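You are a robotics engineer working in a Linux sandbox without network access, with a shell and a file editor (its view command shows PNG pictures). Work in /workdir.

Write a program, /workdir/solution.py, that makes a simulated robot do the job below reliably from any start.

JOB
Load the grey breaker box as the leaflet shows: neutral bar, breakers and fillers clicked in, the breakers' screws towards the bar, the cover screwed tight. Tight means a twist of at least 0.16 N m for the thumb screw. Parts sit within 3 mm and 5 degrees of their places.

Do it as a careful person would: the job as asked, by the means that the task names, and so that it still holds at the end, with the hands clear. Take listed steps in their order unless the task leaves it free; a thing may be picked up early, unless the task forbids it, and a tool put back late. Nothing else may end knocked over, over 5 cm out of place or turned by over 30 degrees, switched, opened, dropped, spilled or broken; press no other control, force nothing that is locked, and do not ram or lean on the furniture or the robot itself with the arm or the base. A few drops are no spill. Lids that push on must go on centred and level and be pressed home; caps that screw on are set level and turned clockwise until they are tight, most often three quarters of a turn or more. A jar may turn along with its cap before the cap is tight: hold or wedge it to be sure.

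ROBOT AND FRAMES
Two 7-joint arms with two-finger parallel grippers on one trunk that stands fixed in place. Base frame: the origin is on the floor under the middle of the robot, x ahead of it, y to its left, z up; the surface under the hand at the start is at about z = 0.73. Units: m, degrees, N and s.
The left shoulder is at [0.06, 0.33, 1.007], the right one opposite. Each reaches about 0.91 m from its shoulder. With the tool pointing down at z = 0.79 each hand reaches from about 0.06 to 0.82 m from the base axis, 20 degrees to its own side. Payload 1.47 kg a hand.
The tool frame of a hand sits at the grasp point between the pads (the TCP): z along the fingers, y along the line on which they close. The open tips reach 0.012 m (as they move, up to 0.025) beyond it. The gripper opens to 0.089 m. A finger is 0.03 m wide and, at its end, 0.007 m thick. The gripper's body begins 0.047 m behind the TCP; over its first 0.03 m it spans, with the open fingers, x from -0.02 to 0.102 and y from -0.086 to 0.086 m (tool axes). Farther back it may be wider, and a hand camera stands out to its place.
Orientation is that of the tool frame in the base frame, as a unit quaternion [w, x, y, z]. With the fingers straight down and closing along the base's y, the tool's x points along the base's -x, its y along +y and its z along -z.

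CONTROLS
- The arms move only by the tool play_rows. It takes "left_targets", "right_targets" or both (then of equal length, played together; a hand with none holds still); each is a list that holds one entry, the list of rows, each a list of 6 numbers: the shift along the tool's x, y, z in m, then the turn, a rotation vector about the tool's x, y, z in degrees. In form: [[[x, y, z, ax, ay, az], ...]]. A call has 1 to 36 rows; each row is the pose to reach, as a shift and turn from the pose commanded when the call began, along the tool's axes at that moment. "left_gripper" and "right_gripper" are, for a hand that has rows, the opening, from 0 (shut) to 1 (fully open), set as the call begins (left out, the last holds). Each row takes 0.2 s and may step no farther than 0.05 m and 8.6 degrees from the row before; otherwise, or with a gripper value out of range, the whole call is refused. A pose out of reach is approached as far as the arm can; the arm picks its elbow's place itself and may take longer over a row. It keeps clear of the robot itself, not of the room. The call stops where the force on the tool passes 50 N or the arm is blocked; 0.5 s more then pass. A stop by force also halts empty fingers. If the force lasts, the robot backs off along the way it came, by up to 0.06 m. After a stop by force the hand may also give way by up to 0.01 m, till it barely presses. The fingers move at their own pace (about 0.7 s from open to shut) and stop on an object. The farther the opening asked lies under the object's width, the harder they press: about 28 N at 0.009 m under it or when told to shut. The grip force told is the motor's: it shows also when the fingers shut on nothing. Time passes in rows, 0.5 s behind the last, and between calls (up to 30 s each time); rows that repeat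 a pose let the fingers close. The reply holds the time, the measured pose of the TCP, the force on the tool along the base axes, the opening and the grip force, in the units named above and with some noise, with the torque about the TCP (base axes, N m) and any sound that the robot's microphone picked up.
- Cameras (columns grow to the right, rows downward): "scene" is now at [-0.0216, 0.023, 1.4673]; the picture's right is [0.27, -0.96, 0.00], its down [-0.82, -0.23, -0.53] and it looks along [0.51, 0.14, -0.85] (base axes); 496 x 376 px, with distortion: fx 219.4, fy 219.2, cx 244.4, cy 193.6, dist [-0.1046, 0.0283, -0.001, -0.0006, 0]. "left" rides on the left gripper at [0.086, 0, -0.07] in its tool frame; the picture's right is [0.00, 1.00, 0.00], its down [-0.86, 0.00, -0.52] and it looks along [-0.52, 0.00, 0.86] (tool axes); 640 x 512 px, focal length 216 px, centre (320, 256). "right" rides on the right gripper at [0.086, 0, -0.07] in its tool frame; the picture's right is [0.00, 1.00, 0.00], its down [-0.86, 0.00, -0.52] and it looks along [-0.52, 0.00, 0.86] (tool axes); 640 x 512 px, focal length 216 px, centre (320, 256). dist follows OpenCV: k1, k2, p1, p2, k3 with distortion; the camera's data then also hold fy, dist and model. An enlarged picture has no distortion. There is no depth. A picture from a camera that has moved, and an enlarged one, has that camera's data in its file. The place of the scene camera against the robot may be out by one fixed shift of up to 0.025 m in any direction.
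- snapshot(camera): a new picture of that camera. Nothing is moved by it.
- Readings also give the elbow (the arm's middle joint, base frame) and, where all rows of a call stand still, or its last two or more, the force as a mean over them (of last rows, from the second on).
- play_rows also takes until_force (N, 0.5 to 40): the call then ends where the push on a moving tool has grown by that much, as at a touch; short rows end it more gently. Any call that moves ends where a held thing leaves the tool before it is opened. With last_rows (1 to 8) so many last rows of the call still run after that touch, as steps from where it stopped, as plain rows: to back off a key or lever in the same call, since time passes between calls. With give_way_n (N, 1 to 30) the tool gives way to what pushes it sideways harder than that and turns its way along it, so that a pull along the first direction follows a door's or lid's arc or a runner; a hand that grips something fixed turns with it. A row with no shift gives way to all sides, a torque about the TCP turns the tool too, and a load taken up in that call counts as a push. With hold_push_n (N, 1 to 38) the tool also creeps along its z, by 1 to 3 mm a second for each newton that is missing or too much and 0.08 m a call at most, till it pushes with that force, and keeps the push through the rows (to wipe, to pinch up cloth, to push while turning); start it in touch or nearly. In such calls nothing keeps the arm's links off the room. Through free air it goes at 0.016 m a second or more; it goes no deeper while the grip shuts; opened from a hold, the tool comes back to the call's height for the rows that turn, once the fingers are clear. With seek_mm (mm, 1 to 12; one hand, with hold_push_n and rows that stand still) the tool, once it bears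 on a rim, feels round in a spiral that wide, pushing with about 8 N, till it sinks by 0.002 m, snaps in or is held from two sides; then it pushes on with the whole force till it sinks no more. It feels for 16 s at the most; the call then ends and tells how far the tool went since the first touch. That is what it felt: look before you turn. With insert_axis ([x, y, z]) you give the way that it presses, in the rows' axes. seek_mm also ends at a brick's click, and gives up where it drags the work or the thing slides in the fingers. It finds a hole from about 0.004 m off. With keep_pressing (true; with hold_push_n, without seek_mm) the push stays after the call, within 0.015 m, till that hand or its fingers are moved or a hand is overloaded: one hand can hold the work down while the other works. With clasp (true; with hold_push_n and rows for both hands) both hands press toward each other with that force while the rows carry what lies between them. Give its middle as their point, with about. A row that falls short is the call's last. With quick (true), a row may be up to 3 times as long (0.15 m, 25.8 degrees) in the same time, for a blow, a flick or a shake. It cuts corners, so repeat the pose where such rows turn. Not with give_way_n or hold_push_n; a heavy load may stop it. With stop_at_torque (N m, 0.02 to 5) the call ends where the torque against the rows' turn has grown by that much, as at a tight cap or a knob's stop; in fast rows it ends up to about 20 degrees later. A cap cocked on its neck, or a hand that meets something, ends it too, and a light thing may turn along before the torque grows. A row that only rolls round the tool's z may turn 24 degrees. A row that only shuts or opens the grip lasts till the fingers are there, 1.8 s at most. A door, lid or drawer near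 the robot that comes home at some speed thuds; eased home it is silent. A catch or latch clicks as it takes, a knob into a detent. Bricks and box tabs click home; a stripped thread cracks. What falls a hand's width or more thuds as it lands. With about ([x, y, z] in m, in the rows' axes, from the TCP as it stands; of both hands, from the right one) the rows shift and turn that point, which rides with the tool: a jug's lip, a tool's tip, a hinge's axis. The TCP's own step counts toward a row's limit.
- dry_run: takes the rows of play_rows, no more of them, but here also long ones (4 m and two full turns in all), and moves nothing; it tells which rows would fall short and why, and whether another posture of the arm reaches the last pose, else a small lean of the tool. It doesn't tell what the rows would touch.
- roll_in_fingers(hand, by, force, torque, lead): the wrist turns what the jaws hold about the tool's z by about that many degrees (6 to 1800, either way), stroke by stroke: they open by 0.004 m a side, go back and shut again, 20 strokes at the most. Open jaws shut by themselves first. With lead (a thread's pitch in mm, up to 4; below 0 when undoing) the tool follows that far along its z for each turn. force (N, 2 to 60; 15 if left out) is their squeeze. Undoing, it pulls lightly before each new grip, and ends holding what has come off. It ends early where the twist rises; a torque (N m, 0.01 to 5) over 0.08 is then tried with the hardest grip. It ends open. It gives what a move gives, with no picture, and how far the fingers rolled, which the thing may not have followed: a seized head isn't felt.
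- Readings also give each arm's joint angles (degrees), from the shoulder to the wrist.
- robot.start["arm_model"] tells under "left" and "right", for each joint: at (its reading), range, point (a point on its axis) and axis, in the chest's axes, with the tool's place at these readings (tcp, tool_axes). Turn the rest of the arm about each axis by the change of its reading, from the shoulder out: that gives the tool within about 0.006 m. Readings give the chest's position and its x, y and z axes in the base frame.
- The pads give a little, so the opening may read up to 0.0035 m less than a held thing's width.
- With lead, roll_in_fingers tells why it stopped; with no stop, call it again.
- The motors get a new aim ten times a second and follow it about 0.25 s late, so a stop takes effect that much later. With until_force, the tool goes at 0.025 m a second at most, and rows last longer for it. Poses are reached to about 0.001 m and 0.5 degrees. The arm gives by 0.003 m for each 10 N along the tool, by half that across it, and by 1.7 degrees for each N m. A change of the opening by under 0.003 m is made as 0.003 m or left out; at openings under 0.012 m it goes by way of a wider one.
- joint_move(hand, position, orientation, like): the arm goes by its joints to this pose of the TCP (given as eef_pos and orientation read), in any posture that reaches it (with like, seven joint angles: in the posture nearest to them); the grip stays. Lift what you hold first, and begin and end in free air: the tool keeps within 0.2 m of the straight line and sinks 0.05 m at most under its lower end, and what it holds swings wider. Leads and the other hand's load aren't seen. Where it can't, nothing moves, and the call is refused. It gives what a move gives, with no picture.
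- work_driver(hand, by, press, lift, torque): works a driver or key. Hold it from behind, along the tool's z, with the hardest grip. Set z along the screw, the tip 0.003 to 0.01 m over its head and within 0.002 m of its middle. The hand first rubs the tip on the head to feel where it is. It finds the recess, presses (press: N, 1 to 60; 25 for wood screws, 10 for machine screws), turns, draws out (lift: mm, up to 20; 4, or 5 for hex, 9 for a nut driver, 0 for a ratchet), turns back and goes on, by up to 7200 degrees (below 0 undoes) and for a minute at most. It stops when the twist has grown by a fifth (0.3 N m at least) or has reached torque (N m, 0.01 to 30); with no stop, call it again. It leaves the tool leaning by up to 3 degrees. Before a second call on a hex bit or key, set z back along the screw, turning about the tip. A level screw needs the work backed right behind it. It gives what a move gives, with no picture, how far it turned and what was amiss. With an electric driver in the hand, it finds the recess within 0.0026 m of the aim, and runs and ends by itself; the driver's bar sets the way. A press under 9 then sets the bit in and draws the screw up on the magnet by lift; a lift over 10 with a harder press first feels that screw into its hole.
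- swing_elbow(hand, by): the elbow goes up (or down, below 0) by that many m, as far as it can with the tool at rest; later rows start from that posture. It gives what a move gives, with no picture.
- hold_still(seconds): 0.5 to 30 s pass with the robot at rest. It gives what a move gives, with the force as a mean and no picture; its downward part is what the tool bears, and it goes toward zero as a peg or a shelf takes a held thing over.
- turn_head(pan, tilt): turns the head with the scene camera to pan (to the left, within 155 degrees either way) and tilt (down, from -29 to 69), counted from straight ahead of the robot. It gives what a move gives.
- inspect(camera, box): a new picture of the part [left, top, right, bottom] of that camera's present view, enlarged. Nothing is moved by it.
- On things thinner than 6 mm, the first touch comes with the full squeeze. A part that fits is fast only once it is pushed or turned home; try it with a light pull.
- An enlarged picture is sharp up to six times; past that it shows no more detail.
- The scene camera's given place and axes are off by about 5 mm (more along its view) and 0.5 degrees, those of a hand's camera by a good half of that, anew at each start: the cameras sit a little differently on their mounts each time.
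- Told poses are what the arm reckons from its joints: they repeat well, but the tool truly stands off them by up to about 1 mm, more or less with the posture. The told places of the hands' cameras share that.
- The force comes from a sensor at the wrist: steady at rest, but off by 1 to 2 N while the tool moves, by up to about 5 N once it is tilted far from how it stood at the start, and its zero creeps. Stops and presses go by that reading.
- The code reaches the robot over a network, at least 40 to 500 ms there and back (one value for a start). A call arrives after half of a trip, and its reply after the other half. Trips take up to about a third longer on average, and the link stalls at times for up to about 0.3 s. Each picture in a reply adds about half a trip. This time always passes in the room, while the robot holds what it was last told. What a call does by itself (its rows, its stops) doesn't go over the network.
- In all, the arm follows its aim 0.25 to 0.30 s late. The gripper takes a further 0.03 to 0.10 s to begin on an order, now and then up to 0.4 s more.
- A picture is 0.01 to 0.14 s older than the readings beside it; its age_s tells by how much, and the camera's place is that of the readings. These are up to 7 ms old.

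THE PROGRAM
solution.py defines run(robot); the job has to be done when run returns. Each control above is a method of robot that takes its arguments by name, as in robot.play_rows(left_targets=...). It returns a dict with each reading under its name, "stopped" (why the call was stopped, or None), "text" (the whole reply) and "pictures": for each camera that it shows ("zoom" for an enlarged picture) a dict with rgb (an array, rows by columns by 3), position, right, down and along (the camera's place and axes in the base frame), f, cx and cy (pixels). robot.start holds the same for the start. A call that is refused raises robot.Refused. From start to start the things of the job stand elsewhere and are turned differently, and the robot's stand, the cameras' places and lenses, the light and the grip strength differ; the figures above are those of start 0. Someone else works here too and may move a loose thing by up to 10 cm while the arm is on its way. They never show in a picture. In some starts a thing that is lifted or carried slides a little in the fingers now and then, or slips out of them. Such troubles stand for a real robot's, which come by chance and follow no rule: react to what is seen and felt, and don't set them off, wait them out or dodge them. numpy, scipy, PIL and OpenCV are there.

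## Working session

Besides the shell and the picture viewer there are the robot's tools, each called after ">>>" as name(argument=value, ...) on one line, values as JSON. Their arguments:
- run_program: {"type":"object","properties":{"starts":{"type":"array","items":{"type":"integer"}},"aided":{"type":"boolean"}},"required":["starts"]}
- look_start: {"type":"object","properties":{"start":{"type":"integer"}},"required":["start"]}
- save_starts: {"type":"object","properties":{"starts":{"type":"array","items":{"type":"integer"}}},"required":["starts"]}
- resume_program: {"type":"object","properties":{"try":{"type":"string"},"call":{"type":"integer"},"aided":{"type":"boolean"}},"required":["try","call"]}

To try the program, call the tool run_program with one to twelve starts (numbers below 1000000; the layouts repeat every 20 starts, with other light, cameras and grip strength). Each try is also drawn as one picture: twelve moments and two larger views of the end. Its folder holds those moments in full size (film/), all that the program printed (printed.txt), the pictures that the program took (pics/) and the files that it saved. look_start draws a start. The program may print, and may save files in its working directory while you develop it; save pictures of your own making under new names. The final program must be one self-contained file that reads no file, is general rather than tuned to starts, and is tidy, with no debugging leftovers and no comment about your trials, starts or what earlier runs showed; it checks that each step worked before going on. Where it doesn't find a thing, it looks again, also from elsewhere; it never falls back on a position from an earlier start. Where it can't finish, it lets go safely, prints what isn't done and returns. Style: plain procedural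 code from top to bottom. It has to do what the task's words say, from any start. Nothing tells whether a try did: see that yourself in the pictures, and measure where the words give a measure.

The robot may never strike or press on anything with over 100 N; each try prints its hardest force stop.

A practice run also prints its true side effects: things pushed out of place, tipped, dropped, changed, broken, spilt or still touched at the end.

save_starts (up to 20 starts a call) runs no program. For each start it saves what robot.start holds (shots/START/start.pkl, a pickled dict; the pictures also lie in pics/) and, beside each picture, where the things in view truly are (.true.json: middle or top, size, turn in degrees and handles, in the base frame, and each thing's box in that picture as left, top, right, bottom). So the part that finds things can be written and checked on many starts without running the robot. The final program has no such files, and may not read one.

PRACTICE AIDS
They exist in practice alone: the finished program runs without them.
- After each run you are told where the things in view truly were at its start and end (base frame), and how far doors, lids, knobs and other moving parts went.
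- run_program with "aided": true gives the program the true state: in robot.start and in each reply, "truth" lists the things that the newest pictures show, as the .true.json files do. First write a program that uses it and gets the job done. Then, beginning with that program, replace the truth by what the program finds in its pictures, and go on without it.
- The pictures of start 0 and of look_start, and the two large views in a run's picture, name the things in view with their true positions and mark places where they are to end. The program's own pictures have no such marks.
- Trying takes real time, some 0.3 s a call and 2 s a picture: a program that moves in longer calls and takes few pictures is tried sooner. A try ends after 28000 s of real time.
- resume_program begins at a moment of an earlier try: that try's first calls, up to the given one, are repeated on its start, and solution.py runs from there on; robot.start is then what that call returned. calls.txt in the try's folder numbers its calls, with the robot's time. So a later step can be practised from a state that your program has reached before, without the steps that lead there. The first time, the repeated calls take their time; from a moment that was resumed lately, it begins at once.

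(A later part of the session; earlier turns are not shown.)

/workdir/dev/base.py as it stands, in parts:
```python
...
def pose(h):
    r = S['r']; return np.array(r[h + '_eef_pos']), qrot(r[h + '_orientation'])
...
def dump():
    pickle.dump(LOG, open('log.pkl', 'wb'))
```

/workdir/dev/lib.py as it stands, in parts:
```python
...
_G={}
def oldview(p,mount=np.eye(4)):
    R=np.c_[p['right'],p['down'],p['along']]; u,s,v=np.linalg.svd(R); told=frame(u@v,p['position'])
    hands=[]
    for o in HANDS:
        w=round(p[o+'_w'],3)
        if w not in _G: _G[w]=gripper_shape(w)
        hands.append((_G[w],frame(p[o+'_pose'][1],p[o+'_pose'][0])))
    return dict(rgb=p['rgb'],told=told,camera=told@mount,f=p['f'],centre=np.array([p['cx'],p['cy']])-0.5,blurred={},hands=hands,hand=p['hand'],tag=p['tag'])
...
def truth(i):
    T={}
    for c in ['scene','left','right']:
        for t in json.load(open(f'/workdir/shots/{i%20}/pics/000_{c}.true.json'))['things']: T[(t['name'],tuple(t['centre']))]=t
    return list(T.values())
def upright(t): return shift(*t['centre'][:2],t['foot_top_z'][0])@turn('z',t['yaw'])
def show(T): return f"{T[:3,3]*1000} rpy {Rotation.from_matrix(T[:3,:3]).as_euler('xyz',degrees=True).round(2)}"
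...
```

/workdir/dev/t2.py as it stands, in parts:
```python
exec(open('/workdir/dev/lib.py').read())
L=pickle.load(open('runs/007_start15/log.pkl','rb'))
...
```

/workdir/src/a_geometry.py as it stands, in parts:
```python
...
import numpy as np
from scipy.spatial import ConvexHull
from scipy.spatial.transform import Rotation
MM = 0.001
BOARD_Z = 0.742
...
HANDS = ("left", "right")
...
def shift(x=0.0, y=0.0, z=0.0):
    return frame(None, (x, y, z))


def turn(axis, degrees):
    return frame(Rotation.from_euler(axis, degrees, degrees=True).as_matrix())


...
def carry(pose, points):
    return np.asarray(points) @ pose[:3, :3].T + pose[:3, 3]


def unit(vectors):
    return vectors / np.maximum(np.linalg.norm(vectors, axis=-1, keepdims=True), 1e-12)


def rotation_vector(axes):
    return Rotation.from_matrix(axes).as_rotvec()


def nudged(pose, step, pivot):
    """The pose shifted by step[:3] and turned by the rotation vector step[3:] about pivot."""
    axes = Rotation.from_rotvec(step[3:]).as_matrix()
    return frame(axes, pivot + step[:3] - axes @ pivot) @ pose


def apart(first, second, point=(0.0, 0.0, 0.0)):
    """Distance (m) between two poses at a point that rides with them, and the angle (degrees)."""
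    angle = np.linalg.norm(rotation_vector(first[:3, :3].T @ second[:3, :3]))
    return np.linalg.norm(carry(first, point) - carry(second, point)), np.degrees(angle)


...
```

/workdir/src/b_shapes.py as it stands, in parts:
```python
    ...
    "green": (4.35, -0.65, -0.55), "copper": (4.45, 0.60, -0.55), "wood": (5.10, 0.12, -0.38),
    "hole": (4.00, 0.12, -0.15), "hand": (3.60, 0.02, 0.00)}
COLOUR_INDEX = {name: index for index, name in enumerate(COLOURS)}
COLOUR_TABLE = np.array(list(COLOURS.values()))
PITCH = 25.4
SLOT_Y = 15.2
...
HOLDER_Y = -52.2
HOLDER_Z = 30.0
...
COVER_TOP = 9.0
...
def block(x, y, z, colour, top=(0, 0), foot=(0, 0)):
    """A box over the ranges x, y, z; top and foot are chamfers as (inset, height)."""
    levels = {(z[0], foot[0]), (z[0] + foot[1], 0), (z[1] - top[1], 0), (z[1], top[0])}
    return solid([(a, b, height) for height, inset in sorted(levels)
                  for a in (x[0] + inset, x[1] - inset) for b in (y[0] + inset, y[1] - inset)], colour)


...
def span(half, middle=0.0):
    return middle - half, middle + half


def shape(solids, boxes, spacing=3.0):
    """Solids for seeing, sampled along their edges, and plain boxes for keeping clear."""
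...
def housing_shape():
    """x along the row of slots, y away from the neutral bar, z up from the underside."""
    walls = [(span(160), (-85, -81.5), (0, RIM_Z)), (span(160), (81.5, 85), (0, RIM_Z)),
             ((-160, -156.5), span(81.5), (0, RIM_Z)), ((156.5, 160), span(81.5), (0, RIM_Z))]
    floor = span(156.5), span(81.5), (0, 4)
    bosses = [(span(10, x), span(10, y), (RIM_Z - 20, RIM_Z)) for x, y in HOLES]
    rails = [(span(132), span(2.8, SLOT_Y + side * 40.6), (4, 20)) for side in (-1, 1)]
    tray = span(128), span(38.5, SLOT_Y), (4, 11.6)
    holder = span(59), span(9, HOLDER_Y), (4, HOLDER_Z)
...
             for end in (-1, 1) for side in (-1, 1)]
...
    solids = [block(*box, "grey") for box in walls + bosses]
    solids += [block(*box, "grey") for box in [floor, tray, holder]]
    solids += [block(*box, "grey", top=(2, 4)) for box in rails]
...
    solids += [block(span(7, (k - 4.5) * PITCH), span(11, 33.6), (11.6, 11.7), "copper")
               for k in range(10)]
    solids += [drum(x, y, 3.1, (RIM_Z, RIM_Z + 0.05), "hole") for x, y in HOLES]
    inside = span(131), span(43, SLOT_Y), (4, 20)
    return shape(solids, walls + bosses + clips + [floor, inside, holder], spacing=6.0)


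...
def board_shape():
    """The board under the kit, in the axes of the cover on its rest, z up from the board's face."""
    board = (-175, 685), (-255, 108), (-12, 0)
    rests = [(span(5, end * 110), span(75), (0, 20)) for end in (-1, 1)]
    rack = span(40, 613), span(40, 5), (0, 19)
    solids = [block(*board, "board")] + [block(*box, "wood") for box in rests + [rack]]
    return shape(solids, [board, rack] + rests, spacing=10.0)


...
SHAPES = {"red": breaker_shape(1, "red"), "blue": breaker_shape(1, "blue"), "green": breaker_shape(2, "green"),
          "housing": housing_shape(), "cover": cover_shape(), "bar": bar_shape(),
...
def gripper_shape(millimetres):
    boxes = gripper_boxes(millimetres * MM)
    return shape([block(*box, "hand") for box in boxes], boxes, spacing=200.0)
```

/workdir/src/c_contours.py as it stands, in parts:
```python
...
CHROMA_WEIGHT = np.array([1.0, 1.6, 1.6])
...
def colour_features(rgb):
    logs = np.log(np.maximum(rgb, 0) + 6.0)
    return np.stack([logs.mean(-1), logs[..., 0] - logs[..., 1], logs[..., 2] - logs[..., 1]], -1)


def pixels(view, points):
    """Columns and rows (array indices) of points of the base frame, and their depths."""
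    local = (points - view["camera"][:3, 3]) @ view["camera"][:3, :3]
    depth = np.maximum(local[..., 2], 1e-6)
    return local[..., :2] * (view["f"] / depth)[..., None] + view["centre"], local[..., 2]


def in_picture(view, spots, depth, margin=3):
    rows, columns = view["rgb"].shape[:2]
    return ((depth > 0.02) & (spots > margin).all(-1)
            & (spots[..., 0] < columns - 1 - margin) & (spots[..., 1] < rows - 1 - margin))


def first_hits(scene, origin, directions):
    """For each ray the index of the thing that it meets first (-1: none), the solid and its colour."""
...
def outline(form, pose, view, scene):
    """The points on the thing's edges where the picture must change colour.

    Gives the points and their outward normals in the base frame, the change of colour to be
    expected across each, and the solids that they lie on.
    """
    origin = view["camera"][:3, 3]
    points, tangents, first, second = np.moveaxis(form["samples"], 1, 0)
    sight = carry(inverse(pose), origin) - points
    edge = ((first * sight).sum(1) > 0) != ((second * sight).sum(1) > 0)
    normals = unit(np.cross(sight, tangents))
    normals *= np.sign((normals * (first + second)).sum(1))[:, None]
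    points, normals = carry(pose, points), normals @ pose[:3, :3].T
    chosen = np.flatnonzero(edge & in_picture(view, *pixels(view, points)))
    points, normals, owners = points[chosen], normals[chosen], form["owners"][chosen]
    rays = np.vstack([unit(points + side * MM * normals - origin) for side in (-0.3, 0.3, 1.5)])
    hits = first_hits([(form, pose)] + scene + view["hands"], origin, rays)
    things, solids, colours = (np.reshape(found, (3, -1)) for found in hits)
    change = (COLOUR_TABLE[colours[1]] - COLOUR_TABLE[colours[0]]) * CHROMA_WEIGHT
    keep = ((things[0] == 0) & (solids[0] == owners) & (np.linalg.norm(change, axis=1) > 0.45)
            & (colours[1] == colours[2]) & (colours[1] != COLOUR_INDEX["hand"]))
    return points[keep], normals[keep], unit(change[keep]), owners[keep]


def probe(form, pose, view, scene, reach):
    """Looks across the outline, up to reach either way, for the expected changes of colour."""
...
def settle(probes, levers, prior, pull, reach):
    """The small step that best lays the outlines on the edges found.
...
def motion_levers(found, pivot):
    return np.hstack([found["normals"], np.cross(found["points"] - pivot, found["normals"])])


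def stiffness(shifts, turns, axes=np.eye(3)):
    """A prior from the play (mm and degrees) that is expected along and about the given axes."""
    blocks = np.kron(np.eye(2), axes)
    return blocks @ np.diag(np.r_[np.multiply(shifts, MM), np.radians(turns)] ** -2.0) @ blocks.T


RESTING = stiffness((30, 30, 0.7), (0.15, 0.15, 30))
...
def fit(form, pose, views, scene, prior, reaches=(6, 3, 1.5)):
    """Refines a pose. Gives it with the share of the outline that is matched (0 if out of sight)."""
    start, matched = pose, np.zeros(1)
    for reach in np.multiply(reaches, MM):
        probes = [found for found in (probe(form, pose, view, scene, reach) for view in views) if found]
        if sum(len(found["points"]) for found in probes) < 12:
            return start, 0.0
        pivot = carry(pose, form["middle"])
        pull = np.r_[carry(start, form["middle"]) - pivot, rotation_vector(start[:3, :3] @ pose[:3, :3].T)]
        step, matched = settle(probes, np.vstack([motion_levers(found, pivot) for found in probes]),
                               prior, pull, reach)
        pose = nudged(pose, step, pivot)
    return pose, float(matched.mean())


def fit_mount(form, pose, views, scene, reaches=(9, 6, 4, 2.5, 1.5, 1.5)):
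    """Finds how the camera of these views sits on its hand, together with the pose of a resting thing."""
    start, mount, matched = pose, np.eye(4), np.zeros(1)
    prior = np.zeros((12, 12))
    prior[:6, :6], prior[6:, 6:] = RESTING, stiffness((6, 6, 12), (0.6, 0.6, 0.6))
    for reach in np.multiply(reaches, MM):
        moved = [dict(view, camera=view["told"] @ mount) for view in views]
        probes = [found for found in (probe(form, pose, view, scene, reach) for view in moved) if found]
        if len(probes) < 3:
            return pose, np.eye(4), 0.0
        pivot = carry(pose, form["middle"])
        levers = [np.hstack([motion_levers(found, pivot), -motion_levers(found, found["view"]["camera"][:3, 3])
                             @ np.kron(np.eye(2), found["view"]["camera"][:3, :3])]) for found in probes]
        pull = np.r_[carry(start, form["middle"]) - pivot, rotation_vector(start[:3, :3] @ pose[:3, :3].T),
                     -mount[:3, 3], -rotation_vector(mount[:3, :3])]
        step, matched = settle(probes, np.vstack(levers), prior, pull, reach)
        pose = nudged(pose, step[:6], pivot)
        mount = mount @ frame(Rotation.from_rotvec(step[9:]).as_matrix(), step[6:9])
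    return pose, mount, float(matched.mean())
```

```bash
cd /workdir && python - <<'E'
s=open('src/b_shapes.py').read()
s=s.replace('(-255, 108), (-12, 0)','(-255, 105), (-12, 0)').replace('span(40, 5), (0, 19)','span(40, 5), (0, 20)')
s=s.replace('''    solids += [block(*box, "grey") for box in [floor, tray, holder]]
    solids += [block(*box, "grey", top=(2, 4)) for box in rails]
    solids += [block(span(1, k * PITCH), span(38.5, SLOT_Y), (11.6, 17), "grey") for k in range(-5, 6)]''','''    solids += [block(*floor, "shade"), block(*tray, "tray"), block(*holder, "tray")]
    solids += [block(*box, "tray", top=(2, 4)) for box in rails]
    solids += [block(span(1, k * PITCH), span(38.5, SLOT_Y), (11.6, 17), "tray") for k in range(-5, 6)]''')
s=s.replace('''"hole": (4.00, 0.12, -0.15), "hand": (3.60, 0.02, 0.00)}''','''"hole": (4.00, 0.12, -0.15), "hand": (3.60, 0.02, 0.00), "shade": (4.10, 0.00, 0.03),
    "tray": (3.70, 0.02, 0.00)}''')
s=s.replace('''    stops = [(span(1.7, end * 57.3), span(9, HOLDER_Y), (HOLDER_Z, 36)) for end in (-1, 1)]\n''','')
open('src/b_shapes.py','w').write(s)
s=open('src/c_contours.py').read()
s=s[:s.index('def fit_mount')]+'''def fit_mounts(scene, free, views, reaches=(9, 6, 4, 2.5, 1.5)):
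    """Finds how the cameras sit on the hands, together with the poses of the first free things of the scene."""
    start, scene = scene, list(scene)
    mounts = {hand: np.eye(4) for hand in HANDS}
    prior = block_diag(*[stiffness((6, 6, 12), (0.6, 0.6, 0.6))] * 2, *[RESTING] * free)
    for reach in np.multiply(reaches, MM):
        probes, levers = [], []
        pivots = [carry(pose, form["middle"]) for form, pose in scene[:free]]
        for view in views:
            view["camera"] = camera = view["told"] @ mounts[view["hand"]]
            for index, pivot in enumerate(pivots):
                found = probe(*scene[index], view, scene[:index] + scene[index + 1:], reach)
                if found:
                    lever = np.zeros((len(found["points"]), 2 + free, 6))
                    lever[:, 2 + index] = motion_levers(found, pivot)
                    lever[:, HANDS.index(view["hand"])] = (-motion_levers(found, camera[:3, 3])
                                                           @ np.kron(np.eye(2), camera[:3, :3]))
                    probes.append(found)
                    levers.append(lever.reshape(len(lever), -1))
        pull = [step_between(mounts[hand], np.eye(4), np.zeros(3)) for hand in HANDS]
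        pull += [step_between(pose, first, form["middle"]) for (form, pose), (_, first) in zip(scene[:free], start)]
        steps = settle(probes, np.vstack(levers), prior, np.concatenate(pull), reach)[0].reshape(-1, 6)
        for hand, step in zip(HANDS, steps):
            mounts[hand] = mounts[hand] @ nudged(np.eye(4), step, np.zeros(3))
        for index, pivot in enumerate(pivots):
            scene[index] = scene[index][0], nudged(scene[index][1], steps[2 + index], pivot)
    for view in views:
        view["camera"] = view["told"] @ mounts[view["hand"]]
    return mounts, [pose for _, pose in scene[:free]]
'''
s=s.replace('''        pull = np.r_[carry(start, form["middle"]) - pivot, rotation_vector(start[:3, :3] @ pose[:3, :3].T)]
        step, matched = settle(probes, np.vstack([motion_levers(found, pivot) for found in probes]),
                               prior, pull, reach)''','''        step, matched = settle(probes, np.vstack([motion_levers(found, pivot) for found in probes]),
                               prior, step_between(pose, start, form["middle"]), reach)''')
s=s.replace('''    origin = view["camera"][:3, 3]
    points, tangents''','''    origin = view["camera"][:3, 3]
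    points, tangents''')
s=s.replace('''    points, normals, owners = points[chosen], normals[chosen], form["owners"][chosen]
''','''    points, normals, owners = points[chosen], normals[chosen], form["owners"][chosen]
    if not len(chosen):
        return points, normals, normals, owners
''')
open('src/c_contours.py','w').write(s)
s=open('src/a_geometry.py').read()
s=s.replace('from scipy.spatial import ConvexHull','from scipy.linalg import block_diag\nfrom scipy.spatial import ConvexHull')
s=s.replace('''def apart(''','''def step_between(pose, goal, point):
    """The step that nudges the pose onto the goal, about a point that rides with it."""
    return np.r_[carry(goal, point) - carry(pose, point), rotation_vector(goal[:3, :3] @ pose[:3, :3].T)]


def apart(''')
open('src/a_geometry.py','w').write(s)
s=open('dev/lib.py').read()
s=s.replace("if w not in _G: _G[w]=gripper_shape(w)","if w not in _G: _G[w]=gripper_shape(round(w*1000))")
s+='''
def load_views(path):
    V=pickle.load(open(path,'rb'))
    for v in V: v['hands']=[(gripper_shape(round(w)),p) for w,p in v['hands']]
    return V
def named(T,n): return [t for t in T if t['name']==n]
'''
open('dev/lib.py','w').write(s)
E
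cat > src/g_finding.py <<'E'


# ---------------------------------------------------------------- finding the things

def sampled(view, image, points):
    """The image's values where a grid of points shows in the view, and whether it shows there."""
    spots, depth = pixels(view, points)
    values = cv2.remap(image, np.clip(spots, -9, 9999).astype(np.float32), None, cv2.INTER_LINEAR)
    return values, in_picture(view, spots, depth, 1)


def backdrop(view, scene):
    """For each pixel the index of the known thing that it shows (the hands come last) and its colour."""
    rows, columns = view["rgb"].shape[:2]
    grid = np.stack(np.meshgrid(np.arange(1.5, columns, 4), np.arange(1.5, rows, 4)), -1)
    rays = np.dstack([(grid - view["centre"]) / view["f"], np.ones(grid.shape[:2])]).reshape(-1, 3)
    things, _, colours = first_hits(scene + view["hands"], view["camera"][:3, 3],
                                    unit(rays) @ view["camera"][:3, :3].T)
    return [np.kron(found.reshape(grid.shape[:2]), np.ones((4, 4), int)) for found in (things, colours)]


def grown(mask, size):
    return cv2.dilate(mask.astype(np.uint8), np.ones((size, size), np.uint8)) > 0


def find_large(kind, views):
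    """Looks over the whole table for the housing or the cover. Gives the pose and its match."""
    form, cell = SHAPES[kind], 0.004
    foot, level, half = {"housing": (BOARD_Z, 0.012, (0.140, 0.050)),
                         "cover": (BOARD_Z + 0.014, COVER_TOP * MM, (0.160, 0.085))}[kind]
    corner = np.array([0.0, -0.6])
    xs, ys = np.meshgrid(*(low + np.arange(0, 1.3, cell) for low in corner))
    points = np.dstack([xs, ys, np.full(xs.shape, foot + level)])
    total, weight = np.zeros(points.shape), np.full(xs.shape, 1e-9)
    for view in views:
        clear = ~grown(backdrop(view, [])[0] >= 0, 9)
        features = colour_features(cv2.blur(view["rgb"], (3, 3)).astype(np.float32))
        values, shows = sampled(view, np.dstack([features - np.median(features[clear], 0), clear]), points)
        sight = view["camera"][:3, 3] - points
        share = shows * (values[..., 3] > 0.99) * unit(sight)[..., 2] ** 14
        total += values[..., :3] * share[..., None]
        weight += share
    plan = (total / weight[..., None] * CHROMA_WEIGHT).astype(np.float32)
    counts = np.round(np.divide(half, cell)).astype(int)
    xs, ys = np.meshgrid(*(np.arange(-count, count + 1) * cell for count in counts))
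    rays = unit(np.c_[xs.ravel(), ys.ravel(), np.full(xs.size, level - 5.0)])
    pattern = COLOUR_TABLE[first_hits([(form, np.eye(4))], np.array([0.0, 0.0, 5.0]), rays)[2]] * CHROMA_WEIGHT
    pattern = cv2.blur(pattern.reshape(*xs.shape, 3).astype(np.float32), (2, 2))
    guesses = []
    for yaw in range(0, 360, 3):
        warp = cv2.getRotationMatrix2D((len(plan) / 2, len(plan) / 2), yaw, 1.0)
        scores = cv2.matchTemplate(cv2.warpAffine(plan, warp, plan.shape[:2]), pattern, cv2.TM_CCOEFF_NORMED)
        _, score, _, spot = cv2.minMaxLoc(np.where(np.abs(scores) < 0.999, scores, 0))
        place = corner + cell * (cv2.invertAffineTransform(warp) @ np.r_[spot + counts, 1.0])
        guesses.append((score, shift(*place, foot) @ turn("z", yaw)))
    best = max(guesses, key=lambda guess: guess[0])[1]
    flipped = best @ shift(y=2 * SLOT_Y * MM) @ turn("z", 180)
    return max((fit(form, pose, views, [], RESTING, (14, 9, 6, 4)) for pose in (best, flipped)),
               key=lambda found: found[1])
E
cat > dev/t3.py <<'E'
exec(open('/workdir/dev/lib.py').read())
for s in map(int,sys.argv[1:]):
    V=load_views(f'runs/013_start{s}/log.pkl'); T=truth(s); t0=time.time(); P={}
    for k,n in (('housing','breaker housing'),('cover','breaker cover')):
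        P[k],q=find_large(k,V[:6]); print(s,k,np.round(step_between(upright(named(T,n)[0]),P[k],np.zeros(3))*[1e3,1e3,1e3,57,57,57],1),round(q,2),round(time.time()-t0,1))
    B=shift(z=-.014)@P['cover']
    M,Q=fit_mounts([(SHAPES[k],P[k]) for k in P]+[(SHAPES['board'],B)],2,V)
    for k,n,p in zip(P,('breaker housing','breaker cover'),Q): print('   ',k,np.round(step_between(upright(named(T,n)[0]),p,np.zeros(3))*[1e3,1e3,1e3,57,57,57],1))
    print('   ',[show(M[h]) for h in HANDS],round(time.time()-t0,1))
    pickle.dump((M,Q),open(f'runs/013_start{s}/cal.pkl','wb'))
E
python dev/t3.py 22 25 30 31 32 34 39
```

```text
22 housing [-0.7  2.6  0.2  0.2  0.1 -0.2] 0.44 3.5
22 cover [ 1.5  1.9  0.5  0.  -0.   0.5] 0.4 5.7
    housing [ 0.   0.5  0.6 -0.  -0.3  0.4]
    cover [0.3 0.6 0.4 0.  0.  0.4]
    ['[-0.1883  0.5581  0.7744] rpy [-0.1  -0.18  0.09]', '[-0.1397 -0.4365 -4.4866] rpy [ 0.27 -0.32 -0.08]'] 9.5
25 housing [-0.1 -1.4 -2.6 -0.1  0.   0.4] 0.43 3.4
25 cover [-2.   1.3  0.9  0.1 -0.  -0.2] 0.4 5.4
    housing [-0.8 -0.5 -1.   0.  -0.1  0.4]
    cover [-0.6 -0.6 -1.  -0.   0.1  0. ]
    ['[ 1.2573 -1.1777  3.1378] rpy [-0.45  0.14 -0.23]', '[ 1.5339 -1.4584 -3.0733] rpy [-0.62  0.19  0.12]'] 8.6
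30 housing [ 1.1  4.1  2.2  0.1 -0.1  0.1] 0.54 3.3
30 cover [ 1.8  0.9 -0.9  0.1 -0.   0. ] 0.42 5.3
    housing [ 0.7  0.3  0.6  0.1 -0.4  0.2]
    cover [ 0.2 -0.   0.1 -0.1  0.   0.1]
    ['[-1.3856 -0.8671 -1.7444] rpy [-0.34 -0.01 -0.16]', '[-0.446  -5.357   1.6236] rpy [-0.14  0.09 -0.01]'] 8.8
31 housing [ 1.1  1.  -0.9  0.   0.1 -0.1] 0.58 3.3
31 cover [ 0.9  1.6 -0.  -0.1  0.   0.2] 0.38 5.3
    housing [-1.4 -0.7 -0.4  0.1 -0.2  0.2]
    cover [-2.  -0.5 -0.3  0.   0.1 -0. ]
    ['[-1.9991  5.4884  0.7177] rpy [ 0.51 -0.11  0.45]', '[ 1.4673 -3.2791 -2.491 ] rpy [-0.21 -0.04 -0.51]'] 8.9
32 housing [-2.6 -0.  -4.1 -0.  -0.   0.3] 0.54 3.5
32 cover [-1.6 -0.3 -3.2  0.1 -0.  -0.1] 0.43 5.6
    housing [ 0.8  0.2 -3.5  0.  -0.3  0.4]
    cover [ 1.2  0.2 -3.6  0.1  0.  -0.1]
    ['[ 1.8756  0.4589 -1.156 ] rpy [ 0.08  0.02 -0.05]', '[-1.014 -1.258 -1.988] rpy [-0.25 -0.27 -0.09]'] 8.9
34 housing [ 0.   4.1  0.6  0.1 -0.   0.4] 0.5 3.4
34 cover [-0.2 -1.8 -2.6  0.2 -0.  -0.1] 0.32 5.4
    housing [ 0.1  0.5 -0.9  0.1 -0.4  0.2]
    cover [ 0.1 -0.  -1.8 -0.1  0.  -0.1]
    ['[ 0.9342  0.8771 -6.6462] rpy [ 0.11 -0.11  0.26]', '[ 1.4267 -3.6742  2.3215] rpy [-0.03 -0.17  0.18]'] 9.0
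39 housing [-0.6  1.4 -0.4  0.1  0.1  0. ] 0.54 3.2
39 cover [ 0.8 -1.3 -0.4 -0.   0.  -0.3] 0.33 5.3
    housing [ 0.1 -0.6 -0.3  0.  -0.2 -0.1]
    cover [-0.1 -0.5 -0.5  0.1  0.1  0. ]
    ['[-0.1832 -1.0028 -6.971 ] rpy [ 0.16 -0.19  0.05]', '[ 1.0647 -0.7734 -2.1412] rpy [ 0.13 -0.28  0.11]'] 8.5
```

```bash
cd /workdir && wc -l src/* dev/* && cat src/a_geometry.py src/b_shapes.py
```

```text
   77 src/a_geometry.py
  189 src/b_shapes.py
  184 src/c_contours.py
   37 src/d_clearance.py
   83 src/e_motion.py
   59 src/f_looking.py
   59 src/g_finding.py
   47 dev/ba.py
   56 dev/base.py
    5 dev/build.py
   90 dev/lib.py
   16 dev/mont.py
   21 dev/rect.py
    9 dev/show.py
   11 dev/t1.py
   13 dev/t2.py
   10 dev/t3.py
   30 dev/x0.py
   51 dev/x1.py
   61 dev/x2.py
   13 dev/x3.py
   12 dev/x4.py
    6 dev/xlib.py
 1139 total
import functools

import cv2
import numpy as np
from scipy.linalg import block_diag
from scipy.spatial import ConvexHull
from scipy.spatial.transform import Rotation

MM = 0.001
BOARD_Z = 0.742
TABLE_Z = 0.730
HANDS = ("left", "right")
OTHER = {"left": "right", "right": "left"}
SIDE = {"left": 1.0, "right": -1.0}


# ---------------------------------------------------------------- poses (4 x 4 matrices)

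def frame(axes=None, origin=(0.0, 0.0, 0.0)):
    pose = np.eye(4)
    if axes is not None:
        pose[:3, :3] = axes
    pose[:3, 3] = origin
    return pose


def shift(x=0.0, y=0.0, z=0.0):
    return frame(None, (x, y, z))


def turn(axis, degrees):
    return frame(Rotation.from_euler(axis, degrees, degrees=True).as_matrix())


def inverse(pose):
    axes = np.swapaxes(pose[..., :3, :3], -1, -2)
    result = np.zeros_like(pose)
    result[..., :3, :3] = axes
    result[..., :3, 3] = -np.einsum("...ij,...j->...i", axes, pose[..., :3, 3])
    result[..., 3, 3] = 1.0
    return result


def carry(pose, points):
    return np.asarray(points) @ pose[:3, :3].T + pose[:3, 3]


def unit(vectors):
    return vectors / np.maximum(np.linalg.norm(vectors, axis=-1, keepdims=True), 1e-12)


def rotation_vector(axes):
    return Rotation.from_matrix(axes).as_rotvec()


def nudged(pose, step, pivot):
    """The pose shifted by step[:3] and turned by the rotation vector step[3:] about pivot."""
    axes = Rotation.from_rotvec(step[3:]).as_matrix()
    return frame(axes, pivot + step[:3] - axes @ pivot) @ pose


def step_between(pose, goal, point):
    """The step that nudges the pose onto the goal, about a point that rides with it."""
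    return np.r_[carry(goal, point) - carry(pose, point), rotation_vector(goal[:3, :3] @ pose[:3, :3].T)]


def apart(first, second, point=(0.0, 0.0, 0.0)):
    """Distance (m) between two poses at a point that rides with them, and the angle (degrees)."""
    angle = np.linalg.norm(rotation_vector(first[:3, :3].T @ second[:3, :3]))
    return np.linalg.norm(carry(first, point) - carry(second, point)), np.degrees(angle)


def heading(pose):
    return np.degrees(np.arctan2(pose[1, 0], pose[0, 0]))


DOWN = frame(np.diag([-1.0, 1.0, -1.0]))


# ---------------------------------------------------------------- shapes of the things (mm)

# Colours as log brightness, log red/green and log blue/green.
COLOURS = {
    "board": (4.80, 0.24, -0.32), "black": (3.95, 0.02, 0.00), "grey": (4.85, 0.00, 0.03),
    "white": (5.35, 0.01, -0.03), "red": (4.35, 1.15, -0.10), "blue": (4.30, -0.55, 0.65),
    "green": (4.35, -0.65, -0.55), "copper": (4.45, 0.60, -0.55), "wood": (5.10, 0.12, -0.38),
    "hole": (4.00, 0.12, -0.15), "hand": (3.60, 0.02, 0.00), "shade": (4.10, 0.00, 0.03),
    "tray": (3.70, 0.02, 0.00)}
COLOUR_INDEX = {name: index for index, name in enumerate(COLOURS)}
COLOUR_TABLE = np.array(list(COLOURS.values()))

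PITCH = 25.4
SLOT_Y = 15.2
SLOT_Z = 12.5
HOLDER_Y = -52.2
HOLDER_Z = 30.0
RIM_Z = 62.0
COVER_TOP = 9.0
HOLES = [(-146.5, -71.5), (146.5, 71.5), (146.5, -71.5), (-146.5, 71.5)]


def solid(corners, colour):
    """A convex solid: its planes, and its edges with the normals of the two faces at each."""
    corners = np.array(corners, float) * MM
    hull = ConvexHull(corners)
    normals = hull.equations[:, :3]
    edges = [(*corners[np.delete(face, k)], normals[i], normals[j])
             for i, face in enumerate(hull.simplices) for k, j in enumerate(hull.neighbors[i])
             if i < j and normals[i] @ normals[j] < 0.99999]
    planes = np.unique(np.round(hull.equations, 6) + 0.0, axis=0)
    return {"corners": corners, "faces": corners[hull.simplices], "normals": normals,
            "planes": planes, "edges": np.array(edges), "colour": COLOUR_INDEX[colour]}


def block(x, y, z, colour, top=(0, 0), foot=(0, 0)):
    """A box over the ranges x, y, z; top and foot are chamfers as (inset, height)."""
    levels = {(z[0], foot[0]), (z[0] + foot[1], 0), (z[1] - top[1], 0), (z[1], top[0])}
    return solid([(a, b, height) for height, inset in sorted(levels)
                  for a in (x[0] + inset, x[1] - inset) for b in (y[0] + inset, y[1] - inset)], colour)


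def drum(x, y, radius, z, colour, sides=12):
    angles = np.arange(sides) * 2 * np.pi / sides
    radius = radius * 2 / (1 + np.cos(np.pi / sides))
    return solid([(x + radius * np.cos(a), y + radius * np.sin(a), height)
                  for a in angles for height in z], colour)


def span(half, middle=0.0):
    return middle - half, middle + half


def shape(solids, boxes, spacing=3.0):
    """Solids for seeing, sampled along their edges, and plain boxes for keeping clear."""
    planes = np.tile([0.0, 0.0, 0.0, -1.0], (len(solids), max(len(s["planes"]) for s in solids), 1))
    samples, owners = [], []
    for index, piece in enumerate(solids):
        planes[index, :len(piece["planes"])] = piece["planes"]
        for start, end, first, second in piece["edges"]:
            length = np.linalg.norm(end - start)
            count = max(round(length / (spacing * MM)), int(length > 1.2 * MM))
            for share in (np.arange(count) + 0.5) / max(count, 1):
                samples.append((start + share * (end - start), (end - start) / length, first, second))
                owners.append(index)
    corners = np.vstack([s["corners"] for s in solids])
    middle = (corners.min(0) + corners.max(0)) / 2
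    limits = np.array(boxes, float) * MM
    return {"solids": solids, "planes": planes, "colours": np.array([s["colour"] for s in solids]),
            "samples": np.array(samples), "owners": np.array(owners),
            "corners": corners[ConvexHull(corners).vertices], "middle": middle,
            "radius": np.linalg.norm(corners - middle, axis=1).max(),
            "box middles": limits.mean(2), "box halves": (limits[:, :, 1] - limits[:, :, 0]) / 2}


def breaker_shape(poles, colour):
    """x across, y along (the screw at -y), z up from the foot."""
    half = (poles * PITCH - 0.6) / 2
    toggle = span(half - 5), (3.2, 11.8), (63.2, 72.5)
    solids = [block(span(half), span(37.5), (0, 45), "black", top=(1, 2), foot=(2, 6)),
              block(span(half), span(22), (45, 63.2), colour, top=(1, 2)),
              block(*toggle, "black", top=(0.8, 2))]
    solids += [drum((pole - (poles - 1) / 2) * PITCH, -30, 4.3, (45, 47), "white") for pole in range(poles)]
    return shape(solids, [(span(half), span(37.5), (0, 45)), (span(half), span(22), (45, 63.2)), toggle])


def housing_shape():
    """x along the row of slots, y away from the neutral bar, z up from the underside."""
    walls = [(span(160), (-85, -81.5), (0, RIM_Z)), (span(160), (81.5, 85), (0, RIM_Z)),
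             ((-160, -156.5), span(81.5), (0, RIM_Z)), ((156.5, 160), span(81.5), (0, RIM_Z))]
    floor = span(156.5), span(81.5), (0, 4)
    bosses = [(span(10, x), span(10, y), (RIM_Z - 20, RIM_Z)) for x, y in HOLES]
    rails = [(span(132), span(2.8, SLOT_Y + side * 40.6), (4, 20)) for side in (-1, 1)]
    tray = span(128), span(38.5, SLOT_Y), (4, 11.6)
    holder = span(59), span(9, HOLDER_Y), (4, HOLDER_Z)
    clips = [(span(10.5, end * 45), span(1.7, HOLDER_Y + side * 7.3), (HOLDER_Z, 36))
             for end in (-1, 1) for side in (-1, 1)]
    solids = [block(*box, "grey") for box in walls + bosses]
    solids += [block(*floor, "shade"), block(*tray, "tray"), block(*holder, "tray")]
    solids += [block(*box, "tray", top=(2, 4)) for box in rails]
    solids += [block(span(1, k * PITCH), span(38.5, SLOT_Y), (11.6, 17), "tray") for k in range(-5, 6)]
    solids += [block(span(7, (k - 4.5) * PITCH), span(11, 33.6), (11.6, 11.7), "copper")
               for k in range(10)]
    solids += [drum(x, y, 3.1, (RIM_Z, RIM_Z + 0.05), "hole") for x, y in HOLES]
    inside = span(131), span(43, SLOT_Y), (4, 20)
    return shape(solids, walls + bosses + clips + [floor, inside, holder], spacing=6.0)


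def cover_shape():
    """Axes as the housing's, z up from the lower edge of its lip."""
    z = (0, COVER_TOP)
    window = span(23, SLOT_Y)
    plate = [(span(164), (-89, window[0]), z), (span(164), (window[1], 89), z),
             ((-164, -128), window, z), ((128, 164), window, z)]
    handles = [(span(5.6, end * 149), span(25), (COVER_TOP, 29)) for end in (-1, 1)]
    solids = [block(x, y, (COVER_TOP - 0.7, COVER_TOP), "grey") for x, y, _ in plate]
    solids += [block(span(164), sorted((side * 86, side * 89)), z, "grey") for side in (-1, 1)]
    solids += [block(sorted((end * 161, end * 164)), span(86), z, "grey") for end in (-1, 1)]
    solids += [block(*box, "black", top=(1, 1)) for box in handles]
    solids += [block(span(100), span(20, -45), (COVER_TOP, COVER_TOP + 0.1), "white")]
    solids += [drum(x, y, 3.5, (COVER_TOP, COVER_TOP + 0.05), "hole") for x, y in HOLES]
    return shape(solids, plate + handles, spacing=6.0)


def bar_shape():
    """x along, z up from the underside (the screws on top)."""
    body = span(55), span(5), (0, 16)
    screws = [drum(k * 11.6, 0, 3, (16, 18), "white", 8) for k in range(-4, 5)]
    return shape([block(*body, "white", foot=(0.8, 1.2))] + screws, [body])


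def filler_shape():
    boxes = [(span(10.5), span(22.5), (0, 8.5)), (span(12.2), span(26.9), (8.5, 11)), (span(7), span(13), (11, 27))]
    return shape([block(*box, "black", top=(1, 1) if box is boxes[2] else (0, 0)) for box in boxes], boxes, 2.0)


def screw_shape():
    """z up from the tip of the shank."""
    return shape([drum(0, 0, 2.8, (0, 13), "grey", 8), drum(0, 0, 11.4, (13, 25), "black", 24)],
                 [(span(3), span(3), (0, 13)), (span(11.5), span(11.5), (13, 25))])


def board_shape():
    """The board under the kit, in the axes of the cover on its rest, z up from the board's face."""
    board = (-175, 685), (-255, 105), (-12, 0)
    rests = [(span(5, end * 110), span(75), (0, 20)) for end in (-1, 1)]
    rack = span(40, 613), span(40, 5), (0, 20)
    solids = [block(*board, "board")] + [block(*box, "wood") for box in rests + [rack]]
    return shape(solids, [board, rack] + rests, spacing=10.0)


def plain_shape(x, y, z):
    return shape([block(x, y, z, "wood")], [(x, y, z)], spacing=500.0)


SHAPES = {"red": breaker_shape(1, "red"), "blue": breaker_shape(1, "blue"), "green": breaker_shape(2, "green"),
          "housing": housing_shape(), "cover": cover_shape(), "bar": bar_shape(),
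          "filler": filler_shape(), "screw": screw_shape(), "board": board_shape()}
TABLE = plain_shape((-330, 845), (-268, 330), (-60, -12))
LEAFLET = plain_shape((-170, 620), (0, 60), (0, 380))


def tip_depth(width):
    """How far the fingertips reach beyond the TCP at this opening."""
    return np.sqrt(0.055 ** 2 - (width / 2 - 0.009) ** 2) - 0.030


def gripper_boxes(width):
    """The fingers, their links, the body, the camera and the wrist in the tool frame (mm)."""
    gap, tip = width / 2 / MM, tip_depth(width) / MM
    knuckle = np.interp(gap, (0, 13, 26, 44.5), (51, 64, 74, 86))
    front = np.interp(gap, (0, 13, 26, 44.5), (-32, -36, -42, -52))
    finger = [(span(15), (gap, gap + 7), (tip - 39, tip)),
              (span(8.5), (gap + 7, gap + 13), (tip - 40, tip - 9)),
              (span(14), (max(gap - 3, 0), gap + 19), (-48, tip - 39)),
              (span(12), (gap + 19, gap + 33), (-62, tip - 45)),
              (span(7), (gap + 33, knuckle), (-90, front))]
    boxes = finger + [(x, (-y[1], -y[0]), z) for x, y, z in finger]
    return boxes + [((-24, 32), span(52), (-85, -47)), (span(38), span(52), (-160, -85)),
                    ((-59, -30), span(17), (-122, -80)), ((70, 111), span(14), (-102, -65)),
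                    ((36, 88), span(8), (-128, -86)), (span(50), span(50), (-290, -160))]


@functools.cache
def gripper_shape(millimetres):
    boxes = gripper_boxes(millimetres * MM)
    return shape([block(*box, "hand") for box in boxes], boxes, spacing=200.0)
```

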